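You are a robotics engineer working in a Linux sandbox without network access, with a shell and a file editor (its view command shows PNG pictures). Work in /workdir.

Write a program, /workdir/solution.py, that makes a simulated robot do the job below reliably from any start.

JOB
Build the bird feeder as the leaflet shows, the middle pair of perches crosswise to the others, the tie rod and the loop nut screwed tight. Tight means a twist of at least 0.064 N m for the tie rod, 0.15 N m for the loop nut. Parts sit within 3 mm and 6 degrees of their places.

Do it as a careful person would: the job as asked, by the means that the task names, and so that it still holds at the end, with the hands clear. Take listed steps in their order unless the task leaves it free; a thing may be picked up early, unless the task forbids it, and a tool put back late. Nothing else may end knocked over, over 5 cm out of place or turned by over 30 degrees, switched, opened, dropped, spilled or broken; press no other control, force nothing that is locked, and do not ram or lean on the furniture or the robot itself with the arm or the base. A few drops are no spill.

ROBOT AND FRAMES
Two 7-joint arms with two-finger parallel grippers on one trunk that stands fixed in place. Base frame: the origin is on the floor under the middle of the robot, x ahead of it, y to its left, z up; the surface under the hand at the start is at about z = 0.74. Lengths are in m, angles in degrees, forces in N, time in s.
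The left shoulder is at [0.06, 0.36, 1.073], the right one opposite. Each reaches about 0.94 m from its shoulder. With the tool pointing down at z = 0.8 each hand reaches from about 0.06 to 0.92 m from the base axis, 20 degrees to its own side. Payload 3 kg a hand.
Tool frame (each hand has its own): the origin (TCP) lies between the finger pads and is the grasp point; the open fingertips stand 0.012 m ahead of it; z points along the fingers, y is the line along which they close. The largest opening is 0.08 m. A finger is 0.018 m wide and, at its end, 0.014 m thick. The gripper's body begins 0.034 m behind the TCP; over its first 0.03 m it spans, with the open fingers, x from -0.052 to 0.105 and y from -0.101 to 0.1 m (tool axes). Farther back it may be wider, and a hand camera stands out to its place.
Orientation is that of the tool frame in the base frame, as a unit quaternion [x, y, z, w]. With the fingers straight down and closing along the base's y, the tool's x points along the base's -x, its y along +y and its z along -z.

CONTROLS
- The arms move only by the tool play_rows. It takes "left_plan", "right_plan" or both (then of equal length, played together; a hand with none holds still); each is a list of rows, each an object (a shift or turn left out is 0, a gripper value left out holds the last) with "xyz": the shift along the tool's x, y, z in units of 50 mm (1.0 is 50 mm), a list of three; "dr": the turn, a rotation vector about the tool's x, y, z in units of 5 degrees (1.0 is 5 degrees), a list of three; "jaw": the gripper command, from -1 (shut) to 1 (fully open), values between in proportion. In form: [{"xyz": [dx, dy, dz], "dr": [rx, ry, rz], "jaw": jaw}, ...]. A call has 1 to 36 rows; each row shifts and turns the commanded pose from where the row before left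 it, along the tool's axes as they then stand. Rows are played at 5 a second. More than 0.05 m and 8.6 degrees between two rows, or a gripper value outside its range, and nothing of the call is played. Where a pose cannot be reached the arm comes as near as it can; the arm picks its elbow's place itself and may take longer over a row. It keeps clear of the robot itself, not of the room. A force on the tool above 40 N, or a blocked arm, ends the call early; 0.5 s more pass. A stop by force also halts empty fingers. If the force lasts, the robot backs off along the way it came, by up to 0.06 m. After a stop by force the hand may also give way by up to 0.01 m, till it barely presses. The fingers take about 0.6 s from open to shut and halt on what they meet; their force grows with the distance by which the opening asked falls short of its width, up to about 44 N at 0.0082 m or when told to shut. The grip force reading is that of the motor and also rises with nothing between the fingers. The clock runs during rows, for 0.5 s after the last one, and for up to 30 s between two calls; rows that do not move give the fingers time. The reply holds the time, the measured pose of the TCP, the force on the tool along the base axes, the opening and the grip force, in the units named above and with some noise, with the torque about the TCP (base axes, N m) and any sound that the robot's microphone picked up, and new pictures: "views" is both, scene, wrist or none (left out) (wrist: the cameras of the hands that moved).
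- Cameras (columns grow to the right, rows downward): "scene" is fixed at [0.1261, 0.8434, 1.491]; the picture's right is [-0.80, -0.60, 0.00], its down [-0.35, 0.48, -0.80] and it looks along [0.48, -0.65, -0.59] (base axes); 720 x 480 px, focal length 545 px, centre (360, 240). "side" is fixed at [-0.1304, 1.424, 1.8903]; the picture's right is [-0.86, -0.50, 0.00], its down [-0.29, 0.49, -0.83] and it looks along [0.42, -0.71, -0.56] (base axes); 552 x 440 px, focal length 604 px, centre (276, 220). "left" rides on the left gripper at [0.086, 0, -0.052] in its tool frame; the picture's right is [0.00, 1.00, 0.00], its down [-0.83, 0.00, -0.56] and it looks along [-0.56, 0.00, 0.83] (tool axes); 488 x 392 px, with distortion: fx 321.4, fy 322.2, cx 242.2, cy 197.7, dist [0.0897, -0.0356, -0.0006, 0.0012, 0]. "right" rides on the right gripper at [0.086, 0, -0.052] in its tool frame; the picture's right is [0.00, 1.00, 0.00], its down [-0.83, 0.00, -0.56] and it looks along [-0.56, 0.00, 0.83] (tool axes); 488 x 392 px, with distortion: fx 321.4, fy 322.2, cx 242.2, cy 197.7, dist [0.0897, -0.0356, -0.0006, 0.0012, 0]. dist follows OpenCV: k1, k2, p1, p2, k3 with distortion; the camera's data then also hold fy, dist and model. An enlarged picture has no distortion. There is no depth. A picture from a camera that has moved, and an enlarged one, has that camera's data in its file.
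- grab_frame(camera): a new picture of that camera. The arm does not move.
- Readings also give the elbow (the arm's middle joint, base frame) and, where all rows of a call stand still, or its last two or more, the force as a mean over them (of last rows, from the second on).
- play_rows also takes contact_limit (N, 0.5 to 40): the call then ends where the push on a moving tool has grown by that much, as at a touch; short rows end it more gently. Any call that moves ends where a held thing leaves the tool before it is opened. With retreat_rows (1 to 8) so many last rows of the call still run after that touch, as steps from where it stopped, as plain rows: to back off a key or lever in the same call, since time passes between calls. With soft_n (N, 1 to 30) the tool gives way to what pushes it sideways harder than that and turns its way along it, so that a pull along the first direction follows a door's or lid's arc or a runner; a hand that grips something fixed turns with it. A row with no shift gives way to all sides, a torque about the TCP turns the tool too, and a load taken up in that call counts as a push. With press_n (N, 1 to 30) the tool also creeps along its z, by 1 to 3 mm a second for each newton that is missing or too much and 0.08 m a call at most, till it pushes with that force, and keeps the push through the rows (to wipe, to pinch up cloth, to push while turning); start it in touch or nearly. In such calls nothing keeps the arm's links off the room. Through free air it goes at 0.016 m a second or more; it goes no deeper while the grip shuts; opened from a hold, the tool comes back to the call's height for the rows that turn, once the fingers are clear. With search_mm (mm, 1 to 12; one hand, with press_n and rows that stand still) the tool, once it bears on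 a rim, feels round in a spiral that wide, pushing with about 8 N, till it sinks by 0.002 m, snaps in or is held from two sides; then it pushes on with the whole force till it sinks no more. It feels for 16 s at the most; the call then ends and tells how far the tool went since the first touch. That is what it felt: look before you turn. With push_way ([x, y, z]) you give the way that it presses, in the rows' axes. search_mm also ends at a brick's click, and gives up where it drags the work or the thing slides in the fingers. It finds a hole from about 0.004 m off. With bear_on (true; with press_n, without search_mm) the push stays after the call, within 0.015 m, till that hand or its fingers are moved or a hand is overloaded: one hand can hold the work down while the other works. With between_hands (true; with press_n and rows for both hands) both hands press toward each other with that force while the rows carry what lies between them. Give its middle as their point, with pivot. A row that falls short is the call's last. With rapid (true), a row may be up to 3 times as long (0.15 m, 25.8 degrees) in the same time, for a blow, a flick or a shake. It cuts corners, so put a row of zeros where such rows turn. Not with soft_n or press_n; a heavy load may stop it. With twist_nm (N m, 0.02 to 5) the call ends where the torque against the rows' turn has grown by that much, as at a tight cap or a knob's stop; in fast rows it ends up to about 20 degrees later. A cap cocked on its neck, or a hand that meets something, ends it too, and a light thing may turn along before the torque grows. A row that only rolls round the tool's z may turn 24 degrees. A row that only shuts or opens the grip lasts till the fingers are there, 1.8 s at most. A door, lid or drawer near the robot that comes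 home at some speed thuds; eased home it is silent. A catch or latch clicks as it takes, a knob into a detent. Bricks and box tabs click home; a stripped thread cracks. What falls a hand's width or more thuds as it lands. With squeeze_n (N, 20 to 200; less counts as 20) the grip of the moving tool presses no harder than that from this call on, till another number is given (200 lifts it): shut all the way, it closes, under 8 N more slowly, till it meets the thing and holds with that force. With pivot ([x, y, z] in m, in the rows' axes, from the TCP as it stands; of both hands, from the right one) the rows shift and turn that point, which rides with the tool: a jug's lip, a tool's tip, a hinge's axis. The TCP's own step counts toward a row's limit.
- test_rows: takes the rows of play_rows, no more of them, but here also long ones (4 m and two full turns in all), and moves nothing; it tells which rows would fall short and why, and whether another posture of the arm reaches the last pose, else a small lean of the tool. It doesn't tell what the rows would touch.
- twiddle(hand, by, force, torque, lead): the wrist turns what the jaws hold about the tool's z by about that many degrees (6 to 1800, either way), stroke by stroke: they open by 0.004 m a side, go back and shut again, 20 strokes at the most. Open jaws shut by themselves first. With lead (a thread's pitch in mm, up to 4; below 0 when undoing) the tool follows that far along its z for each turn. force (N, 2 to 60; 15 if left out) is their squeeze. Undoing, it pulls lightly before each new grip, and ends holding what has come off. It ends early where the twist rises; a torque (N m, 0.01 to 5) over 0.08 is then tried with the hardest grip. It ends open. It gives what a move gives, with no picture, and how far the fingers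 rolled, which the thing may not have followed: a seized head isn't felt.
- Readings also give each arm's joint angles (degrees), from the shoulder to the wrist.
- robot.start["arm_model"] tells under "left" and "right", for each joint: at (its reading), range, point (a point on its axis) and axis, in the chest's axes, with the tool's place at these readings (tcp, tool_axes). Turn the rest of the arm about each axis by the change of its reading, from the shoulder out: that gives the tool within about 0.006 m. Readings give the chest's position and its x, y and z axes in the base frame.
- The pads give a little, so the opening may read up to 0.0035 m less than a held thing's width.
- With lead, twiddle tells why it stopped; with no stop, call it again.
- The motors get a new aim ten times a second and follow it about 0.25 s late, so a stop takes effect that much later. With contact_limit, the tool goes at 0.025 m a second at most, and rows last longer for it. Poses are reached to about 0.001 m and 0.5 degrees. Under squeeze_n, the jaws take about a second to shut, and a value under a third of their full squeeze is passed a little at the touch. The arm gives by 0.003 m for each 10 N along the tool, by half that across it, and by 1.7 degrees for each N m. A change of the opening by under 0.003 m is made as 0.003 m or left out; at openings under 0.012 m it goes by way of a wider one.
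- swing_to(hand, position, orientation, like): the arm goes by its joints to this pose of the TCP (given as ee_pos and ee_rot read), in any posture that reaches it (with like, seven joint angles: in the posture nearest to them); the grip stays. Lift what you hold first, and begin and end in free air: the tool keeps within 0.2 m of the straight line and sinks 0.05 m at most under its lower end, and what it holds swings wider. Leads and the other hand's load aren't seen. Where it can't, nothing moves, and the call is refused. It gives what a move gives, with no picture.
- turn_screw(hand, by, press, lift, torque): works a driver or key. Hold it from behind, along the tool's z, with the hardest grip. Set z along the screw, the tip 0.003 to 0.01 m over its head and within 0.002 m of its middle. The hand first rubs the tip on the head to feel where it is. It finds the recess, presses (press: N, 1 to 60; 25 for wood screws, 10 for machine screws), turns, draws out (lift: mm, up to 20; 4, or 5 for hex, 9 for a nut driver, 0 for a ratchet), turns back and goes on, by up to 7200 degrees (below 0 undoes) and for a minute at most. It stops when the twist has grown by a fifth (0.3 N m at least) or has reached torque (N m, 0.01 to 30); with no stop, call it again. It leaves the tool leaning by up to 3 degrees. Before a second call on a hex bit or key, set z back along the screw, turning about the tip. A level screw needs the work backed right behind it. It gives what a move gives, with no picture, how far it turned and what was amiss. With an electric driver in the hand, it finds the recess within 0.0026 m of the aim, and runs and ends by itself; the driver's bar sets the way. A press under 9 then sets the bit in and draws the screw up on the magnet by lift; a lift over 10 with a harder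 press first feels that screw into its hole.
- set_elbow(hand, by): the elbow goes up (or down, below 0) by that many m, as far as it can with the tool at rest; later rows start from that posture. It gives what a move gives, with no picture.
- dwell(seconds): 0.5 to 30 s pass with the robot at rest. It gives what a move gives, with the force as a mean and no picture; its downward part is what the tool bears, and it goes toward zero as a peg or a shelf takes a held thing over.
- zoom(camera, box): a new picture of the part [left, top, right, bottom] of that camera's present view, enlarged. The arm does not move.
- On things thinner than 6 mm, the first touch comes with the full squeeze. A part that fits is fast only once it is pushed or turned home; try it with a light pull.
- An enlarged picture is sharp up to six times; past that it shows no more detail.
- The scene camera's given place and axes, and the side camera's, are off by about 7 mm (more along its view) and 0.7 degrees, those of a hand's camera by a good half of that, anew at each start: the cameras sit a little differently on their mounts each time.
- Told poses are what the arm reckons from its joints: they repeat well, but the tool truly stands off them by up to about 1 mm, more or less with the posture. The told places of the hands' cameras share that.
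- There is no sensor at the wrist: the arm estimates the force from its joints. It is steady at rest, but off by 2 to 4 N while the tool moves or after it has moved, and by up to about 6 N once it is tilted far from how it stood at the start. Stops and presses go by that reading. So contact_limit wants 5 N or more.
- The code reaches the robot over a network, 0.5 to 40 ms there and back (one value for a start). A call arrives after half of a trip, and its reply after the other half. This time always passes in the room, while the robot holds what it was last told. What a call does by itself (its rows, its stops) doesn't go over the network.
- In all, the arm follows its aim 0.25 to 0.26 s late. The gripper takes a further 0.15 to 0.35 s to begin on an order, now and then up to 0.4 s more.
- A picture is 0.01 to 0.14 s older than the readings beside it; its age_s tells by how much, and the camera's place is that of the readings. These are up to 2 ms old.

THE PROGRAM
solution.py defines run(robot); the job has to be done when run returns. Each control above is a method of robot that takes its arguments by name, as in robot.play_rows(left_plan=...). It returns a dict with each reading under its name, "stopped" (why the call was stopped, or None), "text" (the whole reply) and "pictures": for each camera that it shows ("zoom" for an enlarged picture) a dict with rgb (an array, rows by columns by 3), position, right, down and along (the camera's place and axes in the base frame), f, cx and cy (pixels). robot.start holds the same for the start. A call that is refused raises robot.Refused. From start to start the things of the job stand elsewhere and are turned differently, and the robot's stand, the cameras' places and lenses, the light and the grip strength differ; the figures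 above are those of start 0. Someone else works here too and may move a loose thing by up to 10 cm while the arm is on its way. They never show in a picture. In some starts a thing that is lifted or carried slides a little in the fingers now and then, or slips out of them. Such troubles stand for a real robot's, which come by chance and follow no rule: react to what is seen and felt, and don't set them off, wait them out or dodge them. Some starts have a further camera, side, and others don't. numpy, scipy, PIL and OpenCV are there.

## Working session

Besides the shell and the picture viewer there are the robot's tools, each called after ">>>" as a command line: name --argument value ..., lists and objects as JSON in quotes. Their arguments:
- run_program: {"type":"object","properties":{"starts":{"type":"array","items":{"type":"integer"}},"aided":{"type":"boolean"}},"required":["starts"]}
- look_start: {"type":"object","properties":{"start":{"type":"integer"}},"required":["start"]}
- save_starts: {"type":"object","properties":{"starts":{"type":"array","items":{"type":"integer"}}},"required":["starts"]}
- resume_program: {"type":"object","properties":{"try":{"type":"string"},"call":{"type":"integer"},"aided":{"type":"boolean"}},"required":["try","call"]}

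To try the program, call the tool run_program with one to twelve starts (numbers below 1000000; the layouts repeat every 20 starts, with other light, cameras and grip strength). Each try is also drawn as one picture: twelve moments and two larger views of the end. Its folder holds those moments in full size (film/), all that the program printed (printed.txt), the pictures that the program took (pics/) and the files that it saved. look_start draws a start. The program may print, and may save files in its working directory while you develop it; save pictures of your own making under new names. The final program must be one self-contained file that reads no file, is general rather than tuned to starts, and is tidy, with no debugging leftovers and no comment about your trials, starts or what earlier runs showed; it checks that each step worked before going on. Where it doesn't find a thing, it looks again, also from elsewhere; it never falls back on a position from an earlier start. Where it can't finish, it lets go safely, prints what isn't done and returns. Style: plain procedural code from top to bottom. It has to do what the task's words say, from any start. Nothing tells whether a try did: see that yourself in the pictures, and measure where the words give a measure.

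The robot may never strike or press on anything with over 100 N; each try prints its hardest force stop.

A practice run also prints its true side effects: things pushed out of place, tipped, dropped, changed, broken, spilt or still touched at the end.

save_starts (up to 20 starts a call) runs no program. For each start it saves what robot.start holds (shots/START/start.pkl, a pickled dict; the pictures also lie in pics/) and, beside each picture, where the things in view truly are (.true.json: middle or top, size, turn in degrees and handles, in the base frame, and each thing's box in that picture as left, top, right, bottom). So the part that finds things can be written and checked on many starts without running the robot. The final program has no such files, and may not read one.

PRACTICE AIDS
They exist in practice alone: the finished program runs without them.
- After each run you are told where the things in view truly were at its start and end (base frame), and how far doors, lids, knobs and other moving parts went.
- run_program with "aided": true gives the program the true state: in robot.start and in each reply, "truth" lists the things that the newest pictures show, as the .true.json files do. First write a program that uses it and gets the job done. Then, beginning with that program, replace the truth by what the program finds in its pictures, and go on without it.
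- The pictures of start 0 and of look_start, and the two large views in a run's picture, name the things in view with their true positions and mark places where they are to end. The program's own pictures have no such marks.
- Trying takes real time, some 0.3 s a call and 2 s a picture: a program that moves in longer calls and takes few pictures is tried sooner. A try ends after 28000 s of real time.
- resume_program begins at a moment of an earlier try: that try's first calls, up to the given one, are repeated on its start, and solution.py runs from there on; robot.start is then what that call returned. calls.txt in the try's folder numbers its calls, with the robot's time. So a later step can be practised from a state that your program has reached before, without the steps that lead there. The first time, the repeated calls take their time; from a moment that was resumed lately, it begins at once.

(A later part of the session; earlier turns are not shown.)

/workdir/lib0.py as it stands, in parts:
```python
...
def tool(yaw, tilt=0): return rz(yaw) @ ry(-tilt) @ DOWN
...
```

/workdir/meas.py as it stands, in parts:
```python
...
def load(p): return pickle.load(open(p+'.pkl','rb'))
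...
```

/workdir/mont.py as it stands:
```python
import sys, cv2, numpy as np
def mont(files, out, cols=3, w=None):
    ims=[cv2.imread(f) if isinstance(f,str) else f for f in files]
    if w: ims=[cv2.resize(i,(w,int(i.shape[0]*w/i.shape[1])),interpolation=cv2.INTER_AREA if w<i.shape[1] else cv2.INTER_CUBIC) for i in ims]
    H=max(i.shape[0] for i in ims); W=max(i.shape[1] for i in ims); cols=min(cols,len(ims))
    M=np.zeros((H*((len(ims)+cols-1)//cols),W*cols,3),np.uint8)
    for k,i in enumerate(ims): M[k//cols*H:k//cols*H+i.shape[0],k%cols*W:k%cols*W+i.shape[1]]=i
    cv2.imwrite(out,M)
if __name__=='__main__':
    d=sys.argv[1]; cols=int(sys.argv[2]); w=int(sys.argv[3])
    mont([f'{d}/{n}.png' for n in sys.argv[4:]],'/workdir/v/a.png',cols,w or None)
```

>>> run_program --starts '[2,6,8,9,10,11,15,18,19]'

```text
start 2: the program ran to its end; ended at 17 s after 16 calls; force stops 0; side effects: none; picture: runs/014_start2/film.png
truly, at the start (base frame, m): feeder dish middle [0.664, 0.045, 0.75], turned -10.0 degrees; seed cone middle [0.483, 0.389, 0.754], turned -168.0 degrees; port block middle [0.441, 0.234, 0.759], turned 166.0 degrees; perch middle [0.832, 0.037, 0.746], turned 86.0 degrees; perch middle [0.614, -0.124, 0.761], turned 170.0 degrees; seed tube middle [0.785, 0.345, 0.765], turned 77.0 degrees; port block middle [0.655, 0.201, 0.759], turned -90.0 degrees; perch middle [0.608, -0.16, 0.761], turned 170.0 degrees; perch middle [0.601, -0.195, 0.761], turned 170.0 degrees; seed tube middle [0.547, 0.273, 0.765], turned 133.0 degrees; port block middle [0.491, 0.026, 0.759], turned 66.0 degrees; perch middle [0.595, -0.231, 0.761], turned 170.0 degrees; perch middle [0.616, -0.436, 0.746], turned -13.0 degrees; seed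 tube middle [0.765, 0.187, 0.765], turned 149.0 degrees; feeder roof middle [0.469, -0.203, 0.76], turned 85.0 degrees; tie rod middle [0.603, -0.316, 0.888], turned -100.0 degrees
truly, at the end (base frame, m): feeder dish middle [0.664, 0.045, 0.75], turned -10.0 degrees; seed cone middle [0.483, 0.389, 0.754], turned -168.0 degrees; port block middle [0.441, 0.234, 0.759], turned 166.0 degrees; perch middle [0.832, 0.037, 0.746], turned 86.0 degrees; perch middle [0.614, -0.124, 0.761], turned 170.0 degrees; seed tube middle [0.785, 0.345, 0.765], turned 77.0 degrees; port block middle [0.655, 0.201, 0.759], turned -90.0 degrees; perch middle [0.608, -0.16, 0.761], turned 170.0 degrees; perch middle [0.601, -0.195, 0.761], turned 170.0 degrees; seed tube middle [0.547, 0.273, 0.765], turned 133.0 degrees; port block middle [0.491, 0.026, 0.759], turned 66.0 degrees; perch middle [0.595, -0.231, 0.761], turned 170.0 degrees; perch middle [0.616, -0.436, 0.746], turned -13.0 degrees; seed tube middle [0.765, 0.187, 0.765], turned 149.0 degrees; feeder roof middle [0.469, -0.203, 0.76], turned 85.0 degrees; tie rod middle [0.603, -0.316, 0.888], turned -100.0 degrees

start 6: the program ran to its end; ended at 17 s after 16 calls; force stops 0; side effects: none; picture: runs/014_start6/film.png
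truly, at the start (base frame, m): feeder dish middle [0.614, 0.254, 0.75], turned 1.0 degrees; seed cone middle [0.605, 0.507, 0.754], turned -43.0 degrees; port block middle [0.382, 0.329, 0.759], turned -67.0 degrees; perch middle [0.611, -0.021, 0.746], turned -24.0 degrees; perch middle [0.727, -0.075, 0.761], turned 164.0 degrees; seed tube middle [0.449, 0.465, 0.765], turned 126.0 degrees; port block middle [0.496, 0.639, 0.759], turned -115.0 degrees; perch middle [0.717, -0.109, 0.761], turned 164.0 degrees; perch middle [0.707, -0.144, 0.761], turned 164.0 degrees; seed tube middle [0.463, 0.173, 0.765], turned 154.0 degrees; port block middle [0.626, 0.072, 0.759], turned 18.0 degrees; perch middle [0.697, -0.178, 0.761], turned 164.0 degrees; perch middle [0.686, -0.213, 0.761], turned 164.0 degrees; seed tube middle [0.386, 0.551, 0.765], turned -175.0 degrees; feeder roof middle [0.428, 0.002, 0.76], turned 56.0 degrees; tie rod middle [0.695, -0.264, 0.888], turned -106.0 degrees
truly, at the end (base frame, m): feeder dish middle [0.614, 0.254, 0.75], turned 1.0 degrees; seed cone middle [0.605, 0.507, 0.754], turned -43.0 degrees; port block middle [0.382, 0.329, 0.759], turned -67.0 degrees; perch middle [0.611, -0.021, 0.746], turned -24.0 degrees; perch middle [0.727, -0.075, 0.761], turned 164.0 degrees; seed tube middle [0.449, 0.465, 0.765], turned 126.0 degrees; port block middle [0.496, 0.639, 0.759], turned -115.0 degrees; perch middle [0.717, -0.109, 0.761], turned 164.0 degrees; perch middle [0.707, -0.144, 0.761], turned 164.0 degrees; seed tube middle [0.463, 0.173, 0.765], turned 154.0 degrees; port block middle [0.626, 0.072, 0.759], turned 18.0 degrees; perch middle [0.697, -0.178, 0.761], turned 164.0 degrees; perch middle [0.686, -0.213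, 0.761], turned 164.0 degrees; seed tube middle [0.386, 0.551, 0.765], turned -175.0 degrees; feeder roof middle [0.428, 0.002, 0.76], turned 56.0 degrees; tie rod middle [0.695, -0.264, 0.888], turned -106.0 degrees

start 8: the program ran to its end; ended at 16 s after 16 calls; force stops 0; side effects: none; picture: runs/014_start8/film.png
truly, at the start (base frame, m): feeder dish middle [0.536, 0.006, 0.75], turned -94.0 degrees; seed cone middle [0.392, 0.416, 0.754], turned -45.0 degrees; port block middle [0.355, 0.032, 0.759], turned 100.0 degrees; perch middle [0.373, -0.103, 0.746], turned 63.0 degrees; perch middle [0.663, -0.112, 0.761], turned -180.0 degrees; seed tube middle [0.445, 0.25, 0.765], turned -152.0 degrees; port block middle [0.328, 0.157, 0.759], turned -11.0 degrees; perch middle [0.663, -0.148, 0.761], turned -180.0 degrees; perch middle [0.663, -0.184, 0.761], turned -180.0 degrees; seed tube middle [0.478, 0.409, 0.765], turned -172.0 degrees; port block middle [0.638, 0.233, 0.759], turned -68.0 degrees; perch middle [0.592, -0.227, 0.75], turned -177.0 degrees; perch middle [0.521, -0.448, 0.746], turned 5.0 degrees; seed tube middle [0.587, 0.336, 0.765], turned -14.0 degrees; feeder roof middle [0.498, -0.177, 0.76], turned 84.0 degrees; tie rod middle [0.685, -0.303, 0.888], turned -90.0 degrees
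truly, at the end (base frame, m): feeder dish middle [0.536, 0.006, 0.75], turned -94.0 degrees; seed cone middle [0.392, 0.416, 0.754], turned -45.0 degrees; port block middle [0.355, 0.032, 0.759], turned 100.0 degrees; perch middle [0.373, -0.103, 0.746], turned 63.0 degrees; perch middle [0.663, -0.112, 0.761], turned -180.0 degrees; seed tube middle [0.445, 0.25, 0.765], turned -152.0 degrees; port block middle [0.328, 0.157, 0.759], turned -11.0 degrees; perch middle [0.663, -0.148, 0.761], turned -180.0 degrees; perch middle [0.663, -0.184, 0.761], turned -180.0 degrees; seed tube middle [0.478, 0.409, 0.765], turned -172.0 degrees; port block middle [0.638, 0.233, 0.759], turned -68.0 degrees; perch middle [0.592, -0.227, 0.75], turned -177.0 degrees; perch middle [0.521, -0.448, 0.746], turned 5.0 degrees; seed tube middle [0.587, 0.336, 0.765], turned -14.0 degrees; feeder roof middle [0.498, -0.177, 0.76], turned 84.0 degrees; tie rod middle [0.685, -0.303, 0.888], turned -90.0 degrees

start 9: the program ran to its end; ended at 17 s after 16 calls; force stops 0; side effects: none; picture: runs/014_start9/film.png
truly, at the start (base frame, m): feeder dish middle [0.435, 0.002, 0.75], turned 95.0 degrees; seed cone middle [0.327, 0.399, 0.754], turned 38.0 degrees; port block middle [0.335, 0.229, 0.759], turned -26.0 degrees; perch middle [0.609, 0.052, 0.746], turned 76.0 degrees; perch middle [0.638, -0.12, 0.746], turned -83.0 degrees; seed tube middle [0.512, 0.262, 0.765], turned -15.0 degrees; port block middle [0.281, 0.08, 0.759], turned 4.0 degrees; perch middle [0.537, -0.197, 0.761], turned 180.0 degrees; perch middle [0.537, -0.233, 0.761], turned 180.0 degrees; seed tube middle [0.445, 0.345, 0.765], turned -12.0 degrees; port block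 middle [0.598, 0.141, 0.759], turned -72.0 degrees; perch middle [0.537, -0.269, 0.761], turned 180.0 degrees; perch middle [0.537, -0.305, 0.761], turned 180.0 degrees; seed tube middle [0.594, 0.314, 0.765], turned -145.0 degrees; feeder roof middle [0.37, -0.191, 0.76], turned 106.0 degrees; tie rod middle [0.56, -0.352, 0.888], turned -90.0 degrees
truly, at the end (base frame, m): feeder dish middle [0.435, 0.002, 0.75], turned 95.0 degrees; seed cone middle [0.327, 0.399, 0.754], turned 38.0 degrees; port block middle [0.335, 0.229, 0.759], turned -26.0 degrees; perch middle [0.609, 0.052, 0.746], turned 76.0 degrees; perch middle [0.638, -0.12, 0.746], turned -83.0 degrees; seed tube middle [0.512, 0.262, 0.765], turned -15.0 degrees; port block middle [0.281, 0.08, 0.759], turned 4.0 degrees; perch middle [0.537, -0.197, 0.761], turned 180.0 degrees; perch middle [0.537, -0.233, 0.761], turned 180.0 degrees; seed tube middle [0.445, 0.345, 0.765], turned -12.0 degrees; port block middle [0.598, 0.141, 0.759], turned -72.0 degrees; perch middle [0.537, -0.269, 0.761], turned 180.0 degrees; perch middle [0.537, -0.305, 0.761], turned 180.0 degrees; seed tube middle [0.594, 0.314, 0.765], turned -145.0 degrees; feeder roof middle [0.37, -0.191, 0.76], turned 106.0 degrees; tie rod middle [0.56, -0.352, 0.888], turned -90.0 degrees

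start 10: the program ran to its end; ended at 18 s after 16 calls; force stops 0; side effects: none; picture: runs/014_start10/film.png
truly, at the start (base frame, m): feeder dish middle [0.49, 0.061, 0.75], turned -2.0 degrees; seed cone middle [0.495, 0.337, 0.754], turned -92.0 degrees; port block middle [0.63, 0.315, 0.759], turned 71.0 degrees; perch middle [0.624, -0.005, 0.746], turned 156.0 degrees; perch middle [0.707, -0.125, 0.761], turned -177.0 degrees; seed tube middle [0.618, 0.492, 0.765], turned 63.0 degrees; port block middle [0.499, 0.431, 0.759], turned 91.0 degrees; perch middle [0.745, -0.164, 0.757], turned -141.0 degrees; perch middle [0.703, -0.218, 0.761], turned -164.0 degrees; seed tube middle [0.482, 0.25, 0.765], turned 156.0 degrees; port block middle [0.72, 0.15, 0.759], turned -175.0 degrees; perch middle [0.713, -0.252, 0.761], turned -164.0 degrees; perch middle [0.723, -0.287, 0.761], turned -164.0 degrees; seed tube middle [0.743, 0.352, 0.765], turned -158.0 degrees; feeder roof middle [0.542, -0.209, 0.76], turned -165.0 degrees; tie rod middle [0.758, -0.325, 0.888], turned -74.0 degrees
truly, at the end (base frame, m): feeder dish middle [0.49, 0.061, 0.75], turned -2.0 degrees; seed cone middle [0.495, 0.337, 0.754], turned -92.0 degrees; port block middle [0.63, 0.315, 0.759], turned 71.0 degrees; perch middle [0.624, -0.005, 0.746], turned 156.0 degrees; perch middle [0.707, -0.125, 0.761], turned -177.0 degrees; seed tube middle [0.618, 0.492, 0.765], turned 63.0 degrees; port block middle [0.499, 0.431, 0.759], turned 91.0 degrees; perch middle [0.745, -0.164, 0.757], turned -141.0 degrees; perch middle [0.703, -0.218, 0.761], turned -164.0 degrees; seed tube middle [0.482, 0.25, 0.765], turned 156.0 degrees; port block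 middle [0.72, 0.15, 0.759], turned -175.0 degrees; perch middle [0.713, -0.252, 0.761], turned -164.0 degrees; perch middle [0.723, -0.287, 0.761], turned -164.0 degrees; seed tube middle [0.743, 0.352, 0.765], turned -158.0 degrees; feeder roof middle [0.542, -0.209, 0.76], turned -165.0 degrees; tie rod middle [0.758, -0.325, 0.888], turned -74.0 degrees

start 11: the program ran to its end; ended at 17 s after 16 calls; force stops 0; side effects: none; picture: runs/014_start11/film.png
truly, at the start (base frame, m): feeder dish middle [0.392, 0.119, 0.75], turned 83.0 degrees; seed cone middle [0.288, 0.567, 0.754], turned -43.0 degrees; port block middle [0.225, 0.253, 0.759], turned -103.0 degrees; perch middle [0.514, 0.213, 0.746], turned 148.0 degrees; perch middle [0.607, 0.03, 0.746], turned -26.0 degrees; seed tube middle [0.387, 0.42, 0.765], turned 129.0 degrees; port block middle [0.397, 0.285, 0.759], turned -5.0 degrees; perch middle [0.488, -0.097, 0.761], turned -180.0 degrees; perch middle [0.488, -0.133, 0.761], turned -180.0 degrees; seed tube middle [0.517, 0.299, 0.765], turned 171.0 degrees; port block middle [0.511, 0.462, 0.759], turned 114.0 degrees; perch middle [0.488, -0.169, 0.761], turned -180.0 degrees; perch middle [0.488, -0.205, 0.761], turned -180.0 degrees; seed tube middle [0.242, 0.397, 0.765], turned 44.0 degrees; feeder roof middle [0.317, -0.096, 0.76], turned -119.0 degrees; tie rod middle [0.51, -0.252, 0.888], turned -90.0 degrees
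truly, at the end (base frame, m): feeder dish middle [0.392, 0.119, 0.75], turned 83.0 degrees; seed cone middle [0.288, 0.567, 0.754], turned -43.0 degrees; port block middle [0.225, 0.253, 0.759], turned -103.0 degrees; perch middle [0.514, 0.213, 0.746], turned 148.0 degrees; perch middle [0.607, 0.03, 0.746], turned -26.0 degrees; seed tube middle [0.387, 0.42, 0.765], turned 129.0 degrees; port block middle [0.397, 0.285, 0.759], turned -5.0 degrees; perch middle [0.488, -0.097, 0.761], turned -180.0 degrees; perch middle [0.488, -0.133, 0.761], turned -180.0 degrees; seed tube middle [0.517, 0.299, 0.765], turned 171.0 degrees; port block middle [0.511, 0.462, 0.759], turned 114.0 degrees; perch middle [0.488, -0.169, 0.761], turned -180.0 degrees; perch middle [0.488, -0.205, 0.761], turned -180.0 degrees; seed tube middle [0.242, 0.397, 0.765], turned 44.0 degrees; feeder roof middle [0.317, -0.096, 0.76], turned -119.0 degrees; tie rod middle [0.51, -0.252, 0.888], turned -90.0 degrees

start 15: the program ran to its end; ended at 17 s after 16 calls; force stops 0; side effects: none; picture: runs/014_start15/film.png
truly, at the start (base frame, m): feeder dish middle [0.609, 0.019, 0.75], turned 86.0 degrees; seed cone middle [0.698, 0.275, 0.754], turned -3.0 degrees; port block middle [0.43, -0.129, 0.759], turned -47.0 degrees; perch middle [0.392, 0.042, 0.746], turned 60.0 degrees; perch middle [0.793, -0.085, 0.746], turned -88.0 degrees; seed tube middle [0.409, 0.556, 0.765], turned 115.0 degrees; port block middle [0.395, 0.295, 0.759], turned 111.0 degrees; perch middle [0.538, -0.215, 0.746], turned 123.0 degrees; perch middle [0.629, -0.228, 0.761], turned 174.0 degrees; seed tube middle [0.541, 0.156, 0.765], turned 43.0 degrees; port block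 middle [0.632, 0.476, 0.759], turned 16.0 degrees; perch middle [0.625, -0.264, 0.761], turned 174.0 degrees; perch middle [0.723, -0.392, 0.746], turned 113.0 degrees; seed tube middle [0.659, 0.146, 0.765], turned -94.0 degrees; feeder roof middle [0.426, -0.292, 0.76], turned 60.0 degrees; tie rod middle [0.638, -0.349, 0.888], turned -96.0 degrees
truly, at the end (base frame, m): feeder dish middle [0.609, 0.019, 0.75], turned 86.0 degrees; seed cone middle [0.698, 0.275, 0.754], turned -3.0 degrees; port block middle [0.43, -0.129, 0.759], turned -47.0 degrees; perch middle [0.392, 0.042, 0.746], turned 60.0 degrees; perch middle [0.793, -0.085, 0.746], turned -88.0 degrees; seed tube middle [0.409, 0.556, 0.765], turned 115.0 degrees; port block middle [0.395, 0.295, 0.759], turned 111.0 degrees; perch middle [0.538, -0.215, 0.746], turned 123.0 degrees; perch middle [0.629, -0.228, 0.761], turned 174.0 degrees; seed tube middle [0.541, 0.156, 0.765], turned 43.0 degrees; port block middle [0.632, 0.476, 0.759], turned 16.0 degrees; perch middle [0.625, -0.264, 0.761], turned 174.0 degrees; perch middle [0.723, -0.392, 0.746], turned 113.0 degrees; seed tube middle [0.659, 0.146, 0.765], turned -94.0 degrees; feeder roof middle [0.426, -0.292, 0.76], turned 60.0 degrees; tie rod middle [0.638, -0.349, 0.888], turned -96.0 degrees

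start 18: the program ran to its end; ended at 19 s after 16 calls; force stops 0; side effects: none; picture: runs/014_start18/film.png
truly, at the start (base frame, m): feeder dish middle [0.511, 0.068, 0.75], turned -87.0 degrees; seed cone middle [0.63, 0.46, 0.754], turned 48.0 degrees; port block middle [0.368, 0.003, 0.759], turned -97.0 degrees; perch middle [0.672, -0.053, 0.746], turned 19.0 degrees; perch middle [0.55, -0.129, 0.75], turned -174.0 degrees; seed tube middle [0.401, 0.493, 0.765], turned -127.0 degrees; port block middle [0.367, 0.188, 0.759], turned 113.0 degrees; perch middle [0.622, -0.206, 0.761], turned -179.0 degrees; perch middle [0.622, -0.242, 0.761], turned -179.0 degrees; seed tube middle [0.537, 0.45, 0.765], turned -6.0 degrees; port block middle [0.489, 0.24, 0.759], turned 168.0 degrees; perch middle [0.469, -0.241, 0.746], turned -175.0 degrees; perch middle [0.554, -0.297, 0.746], turned 107.0 degrees; seed tube middle [0.468, 0.35, 0.765], turned -140.0 degrees; feeder roof middle [0.364, -0.144, 0.76], turned 178.0 degrees; tie rod middle [0.647, -0.361, 0.888], turned -89.0 degrees
truly, at the end (base frame, m): feeder dish middle [0.511, 0.068, 0.75], turned -87.0 degrees; seed cone middle [0.63, 0.46, 0.754], turned 48.0 degrees; port block middle [0.368, 0.003, 0.759], turned -97.0 degrees; perch middle [0.672, -0.053, 0.746], turned 19.0 degrees; perch middle [0.55, -0.129, 0.75], turned -174.0 degrees; seed tube middle [0.401, 0.493, 0.765], turned -127.0 degrees; port block middle [0.367, 0.188, 0.759], turned 113.0 degrees; perch middle [0.622, -0.206, 0.761], turned -179.0 degrees; perch middle [0.622, -0.242, 0.761], turned -179.0 degrees; seed tube middle [0.537, 0.45, 0.765], turned -6.0 degrees; port block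 middle [0.489, 0.24, 0.759], turned 168.0 degrees; perch middle [0.469, -0.241, 0.746], turned -175.0 degrees; perch middle [0.554, -0.297, 0.746], turned 107.0 degrees; seed tube middle [0.468, 0.35, 0.765], turned -140.0 degrees; feeder roof middle [0.364, -0.144, 0.76], turned 178.0 degrees; tie rod middle [0.647, -0.361, 0.888], turned -89.0 degrees

start 19: the program ran to its end; ended at 18 s after 16 calls; force stops 0; side effects: none; picture: runs/014_start19/film.png
truly, at the start (base frame, m): feeder dish middle [0.401, 0.18, 0.75], turned -85.0 degrees; seed cone middle [0.593, 0.454, 0.754], turned -11.0 degrees; port block middle [0.476, 0.498, 0.759], turned -131.0 degrees; perch middle [0.334, 0.059, 0.746], turned 87.0 degrees; perch middle [0.449, -0.004, 0.746], turned 86.0 degrees; seed tube middle [0.674, 0.422, 0.765], turned 90.0 degrees; port block middle [0.507, 0.348, 0.759], turned -26.0 degrees; perch middle [0.653, -0.036, 0.761], turned -180.0 degrees; perch middle [0.653, -0.072, 0.761], turned -180.0 degrees; seed tube middle [0.581, 0.553, 0.765], turned -137.0 degrees; port block middle [0.625, 0.146, 0.759], turned -46.0 degrees; perch middle [0.653, -0.108, 0.761], turned -180.0 degrees; perch middle [0.653, -0.144, 0.761], turned -180.0 degrees; seed tube middle [0.389, 0.615, 0.765], turned -151.0 degrees; feeder roof middle [0.409, -0.34, 0.76], turned -9.0 degrees; tie rod middle [0.676, -0.191, 0.888], turned -90.0 degrees
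truly, at the end (base frame, m): feeder dish middle [0.401, 0.18, 0.75], turned -85.0 degrees; seed cone middle [0.593, 0.454, 0.754], turned -11.0 degrees; port block middle [0.476, 0.498, 0.759], turned -131.0 degrees; perch middle [0.334, 0.059, 0.746], turned 87.0 degrees; perch middle [0.449, -0.004, 0.746], turned 86.0 degrees; seed tube middle [0.674, 0.422, 0.765], turned 90.0 degrees; port block middle [0.507, 0.348, 0.759], turned -26.0 degrees; perch middle [0.653, -0.036, 0.761], turned -180.0 degrees; perch middle [0.653, -0.072, 0.761], turned -180.0 degrees; seed tube middle [0.581, 0.553, 0.765], turned -137.0 degrees; port block middle [0.625, 0.146, 0.759], turned -46.0 degrees; perch middle [0.653, -0.108, 0.761], turned -180.0 degrees; perch middle [0.653, -0.144, 0.761], turned -180.0 degrees; seed tube middle [0.389, 0.615, 0.765], turned -151.0 degrees; feeder roof middle [0.409, -0.34, 0.76], turned -9.0 degrees; tie rod middle [0.676, -0.191, 0.888], turned -90.0 degrees
```

```bash
cd /workdir; ls runs; python3 -c "
from mont import mont
import glob
ds=sorted(glob.glob('runs/*'))[-9:]
mont([f'{d}/sv_{n}.png' for d in ds for n in ['right3','right0','right1','left1','left0','left3']],'v/a.png',6,260)
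"
```

```text
002_start0
003_start0
004_start0
005_start0
006_start0
007_start0
008_start0
009_start0
010_start0
011_start0
012_start0
013_start0
014_start10
014_start11
014_start15
014_start18
014_start19
014_start2
014_start6
014_start8
014_start9
```

View /workdir/v/a.png

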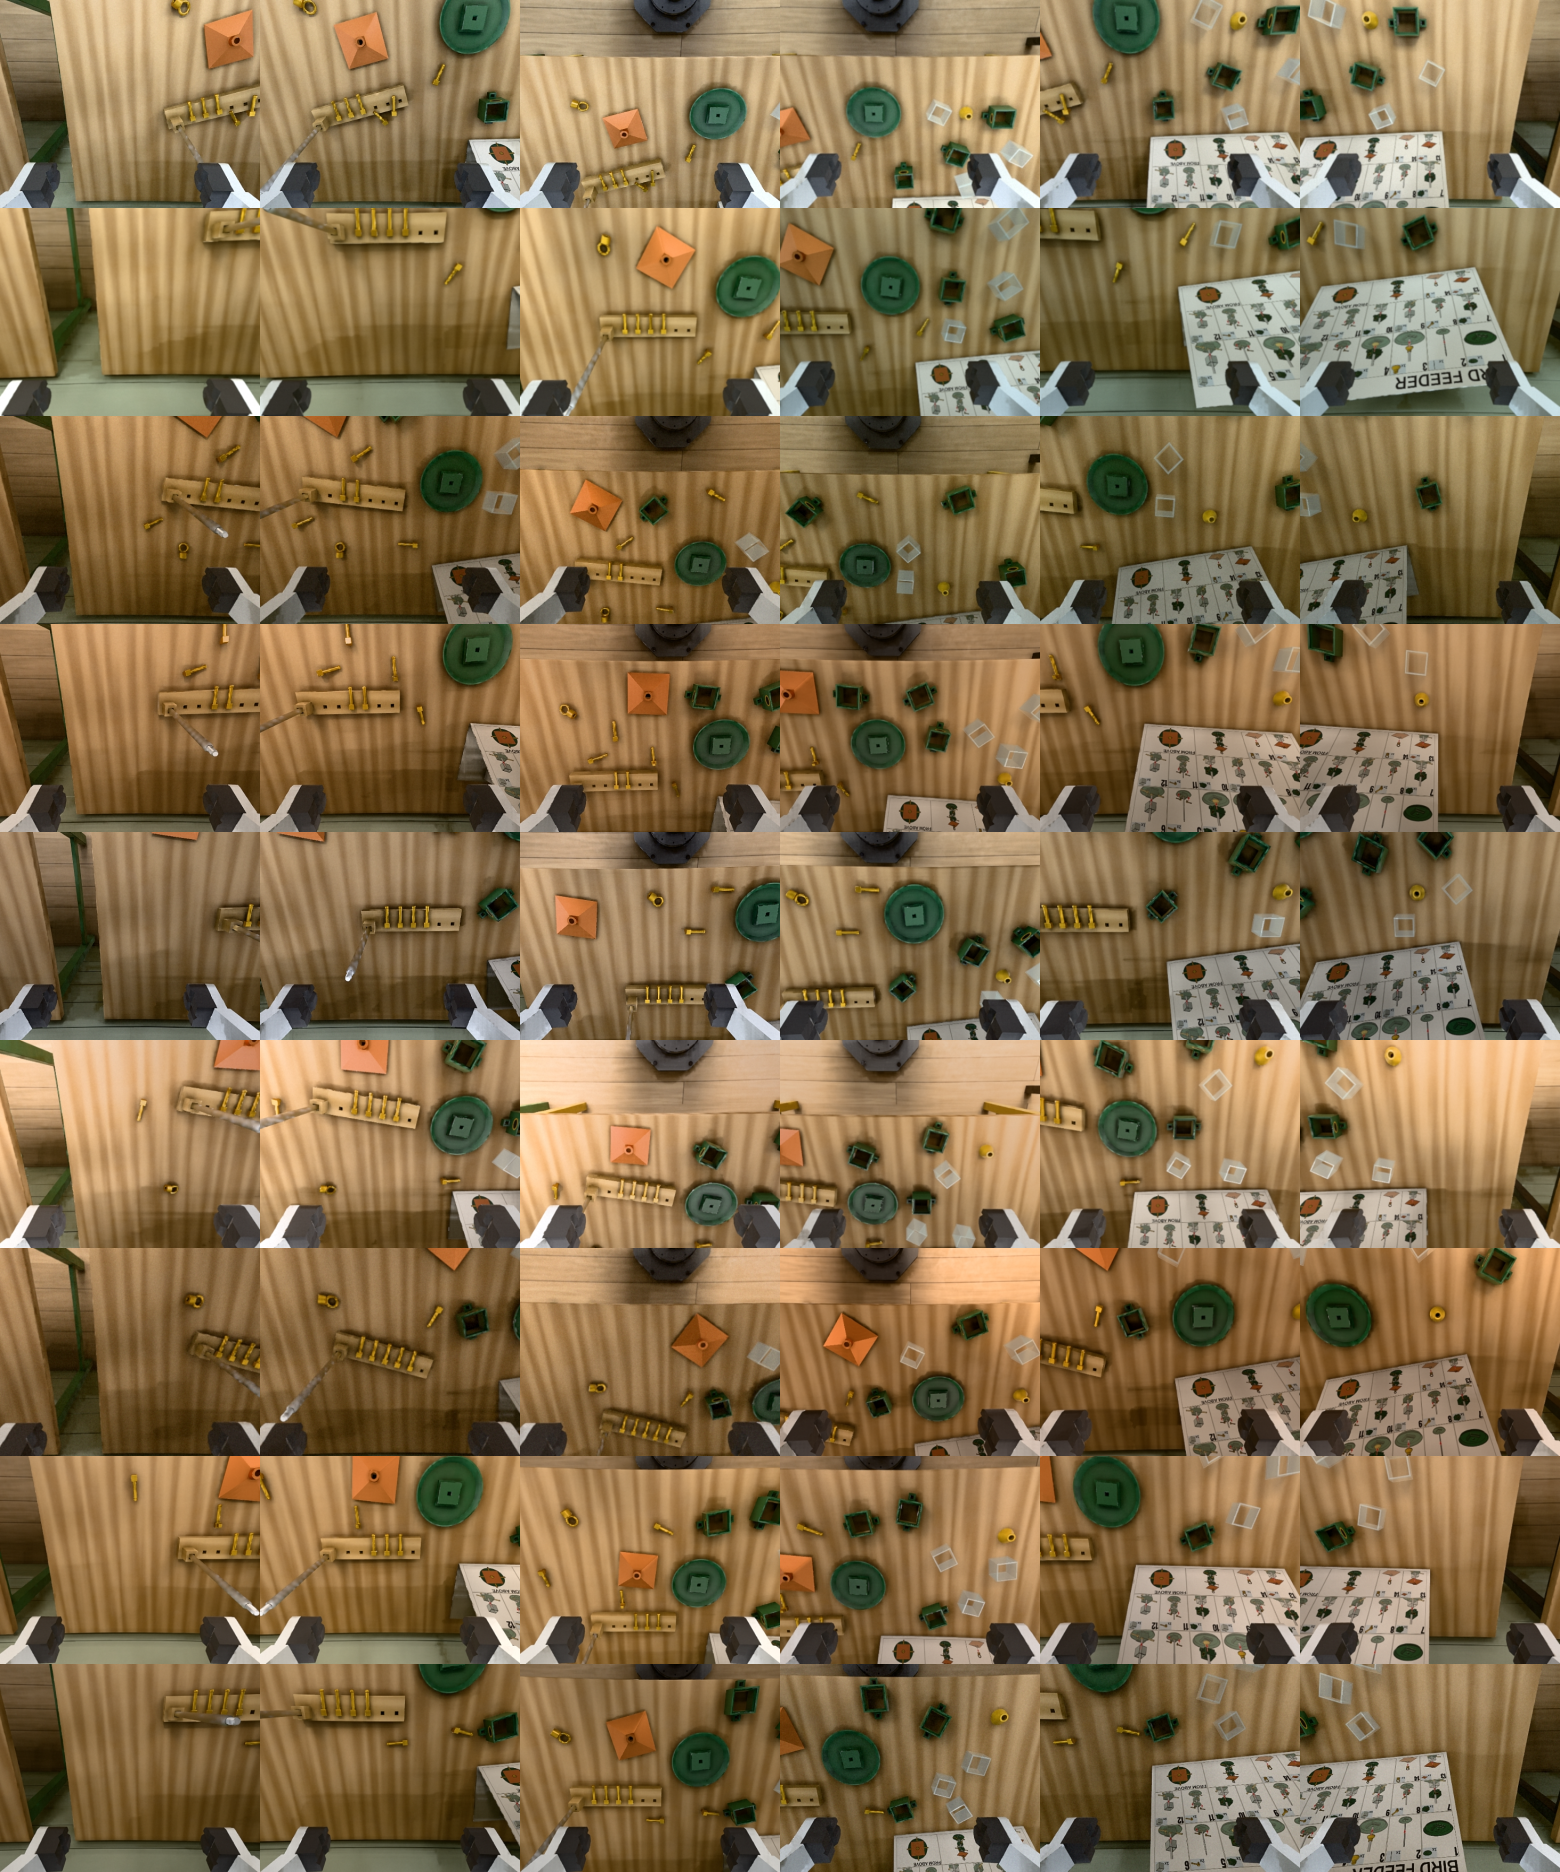

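```bash
cd /workdir
cat > t1.py <<'EOF'
from meas import *
from mont import mont
out=[]
for s,n in [(2,'right0'),(11,'left1'),(6,'right1'),(15,'left0'),(18,'right1')]:
    c=load(f'runs/014_start{s}/sv_{n}'); im=cv2.GaussianBlur(c['rgb'].astype(np.float32),(0,0),0.8)+8
    L=np.log(im); a=L[...,0]-L[...,1]; b=L[...,2]-L[...,1]; v=L[...,1]
    m=(a>0.05)&(b<-0.15); a0,b0=np.median(a[m]),np.median(b[m]); print(s,n,a0,b0,np.exp(np.median(v[m])))
    f=lambda x,k: cv2.applyColorMap(np.clip(128+x*k,0,255).astype(np.uint8),cv2.COLORMAP_JET)
    out+=[c['rgb'][:,:,::-1],f(a-a0,400),f(b-b0,200)]
mont(out,'v/a.png',3,420)
EOF
python3 t1.py
```

```text
2 right0 0.23532486 -0.36181068 142.33362
11 left1 0.12952948 -0.40971637 117.01213
6 right1 0.24984121 -0.42286468 114.98235
15 left0 0.17858863 -0.5284829 102.40581
18 right1 0.28683496 -0.45036793 114.54789
```

View /workdir/v/a.png

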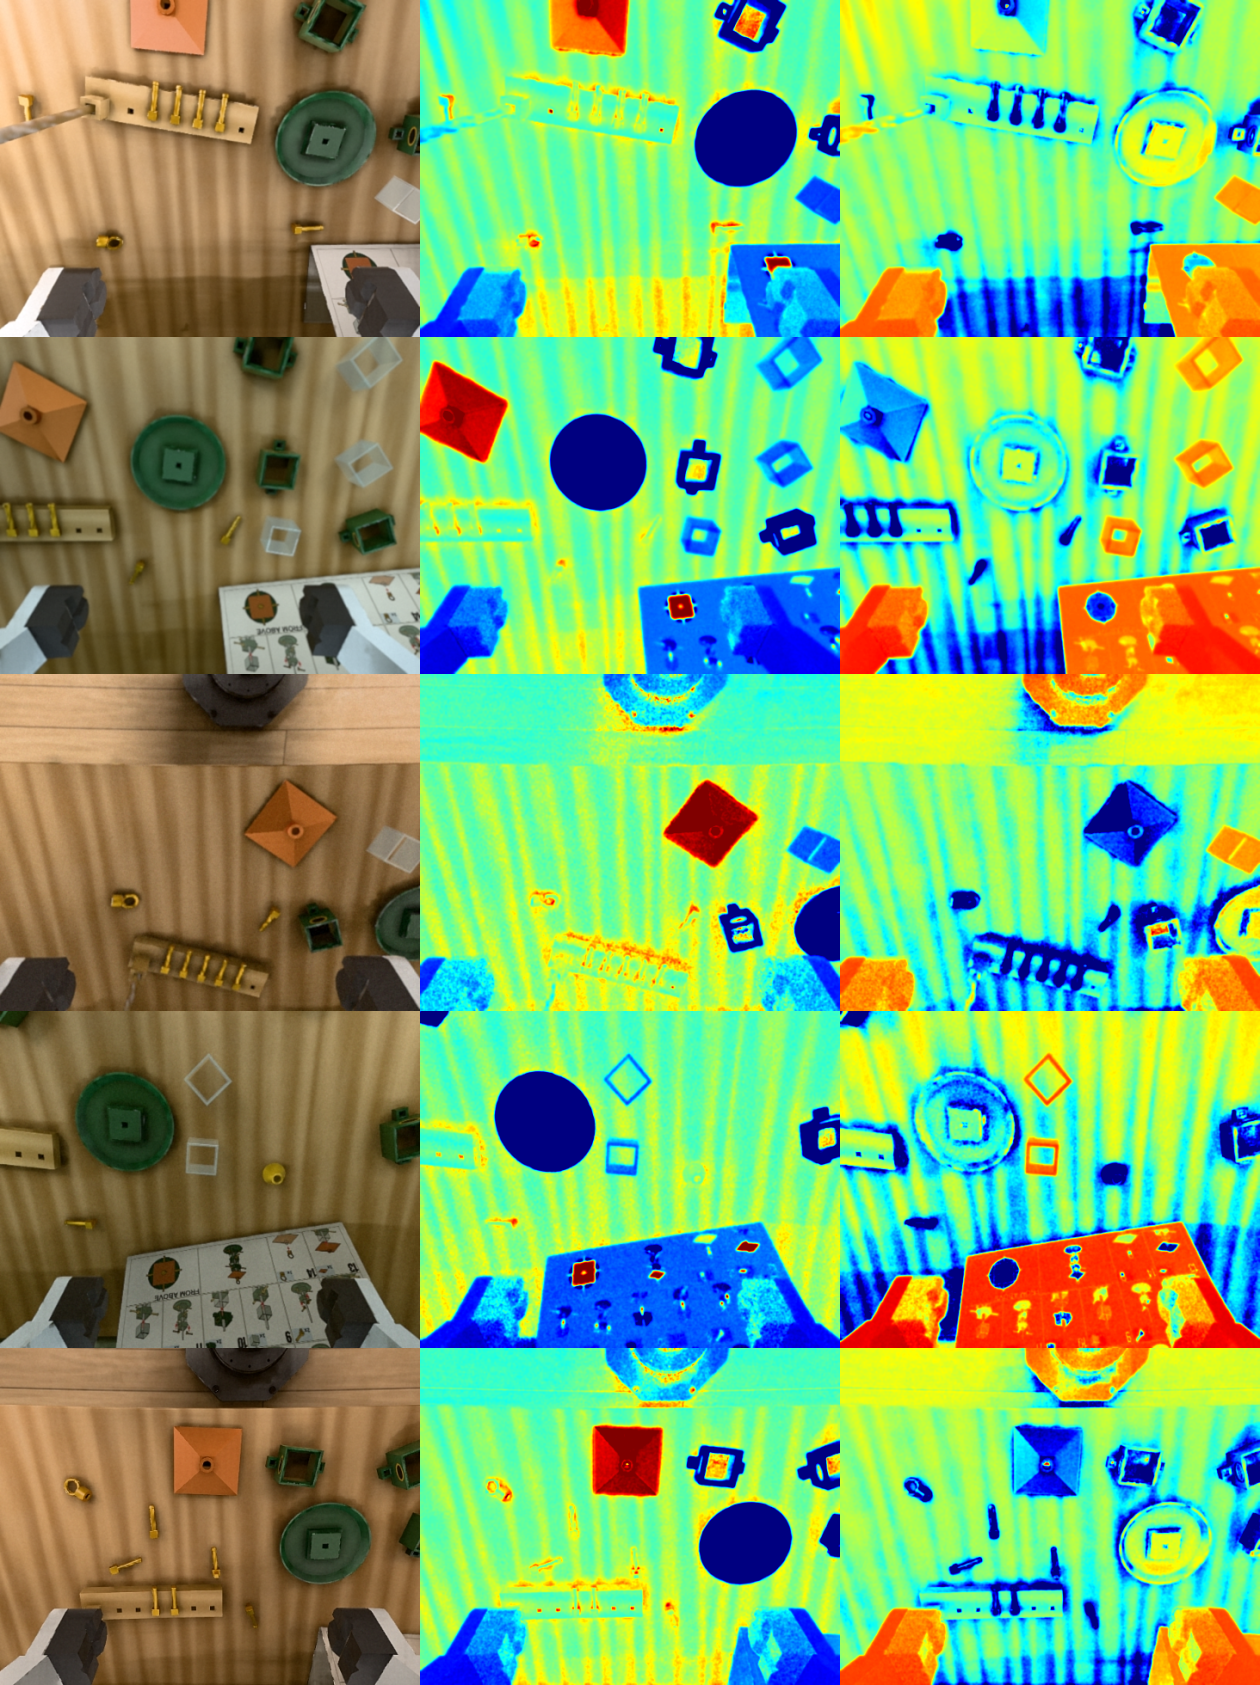

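```bash
cd /workdir; cat > t1.py <<'EOF'
from meas import *
from mont import mont
def feats(rgb):
    im=cv2.GaussianBlur(rgb.astype(np.float32),(0,0),0.7)
    r,g,b=im[...,0],im[...,1],im[...,2]
    wood=(r>g+4)&(g>b+8)&(r-g<1.6*(g-b))
    G=g[wood][::7]; A=np.stack([np.ones_like(G),G/100,(G/100)**2],1)
    out=[]
    for d in (r-g,g-b):
        y=d[wood][::7]; w=np.ones_like(y); k=np.array([np.median(y),0,0])
        for _ in range(6):
            w=1/(1+((y-A@k)/4)**2)
            k=np.linalg.solve((A*w[:,None]).T@A+np.diag([0,1,1])*0.002*w.sum(),(A*w[:,None]).T@y)
        t=np.clip(g,*np.percentile(G,[1,99]))/100
        out.append(d-(k[0]+k[1]*t+k[2]*t*t)); print(k.round(1),end=' ')
    print()
    return out
if __name__=='__main__':
  out=[]
  for s,n in [(2,'right0'),(11,'left1'),(6,'right1'),(18,'right1')]:
    c=load(f'runs/014_start{s}/sv_{n}'); a,b=feats(c['rgb'])
    f=lambda x,k: cv2.applyColorMap(np.clip(128+x*k,0,255).astype(np.uint8),cv2.COLORMAP_JET)
    out+=[c['rgb'][:,:,::-1],f(a,3),f(b,3)]
  mont(out,'v/a.png',3,420)
EOF
python3 t1.py
```

```text
[18.4 11.3  1.6] [35.5 -0.1  4.1] 
[11.7  6.5 -2.7] [40.4 -0.8  0. ] 
[18.  14.3 -0.1] [32.3  8.6 -0.6] 
[20.4 15.   1.7] [31.4  8.5  2.1] 
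```

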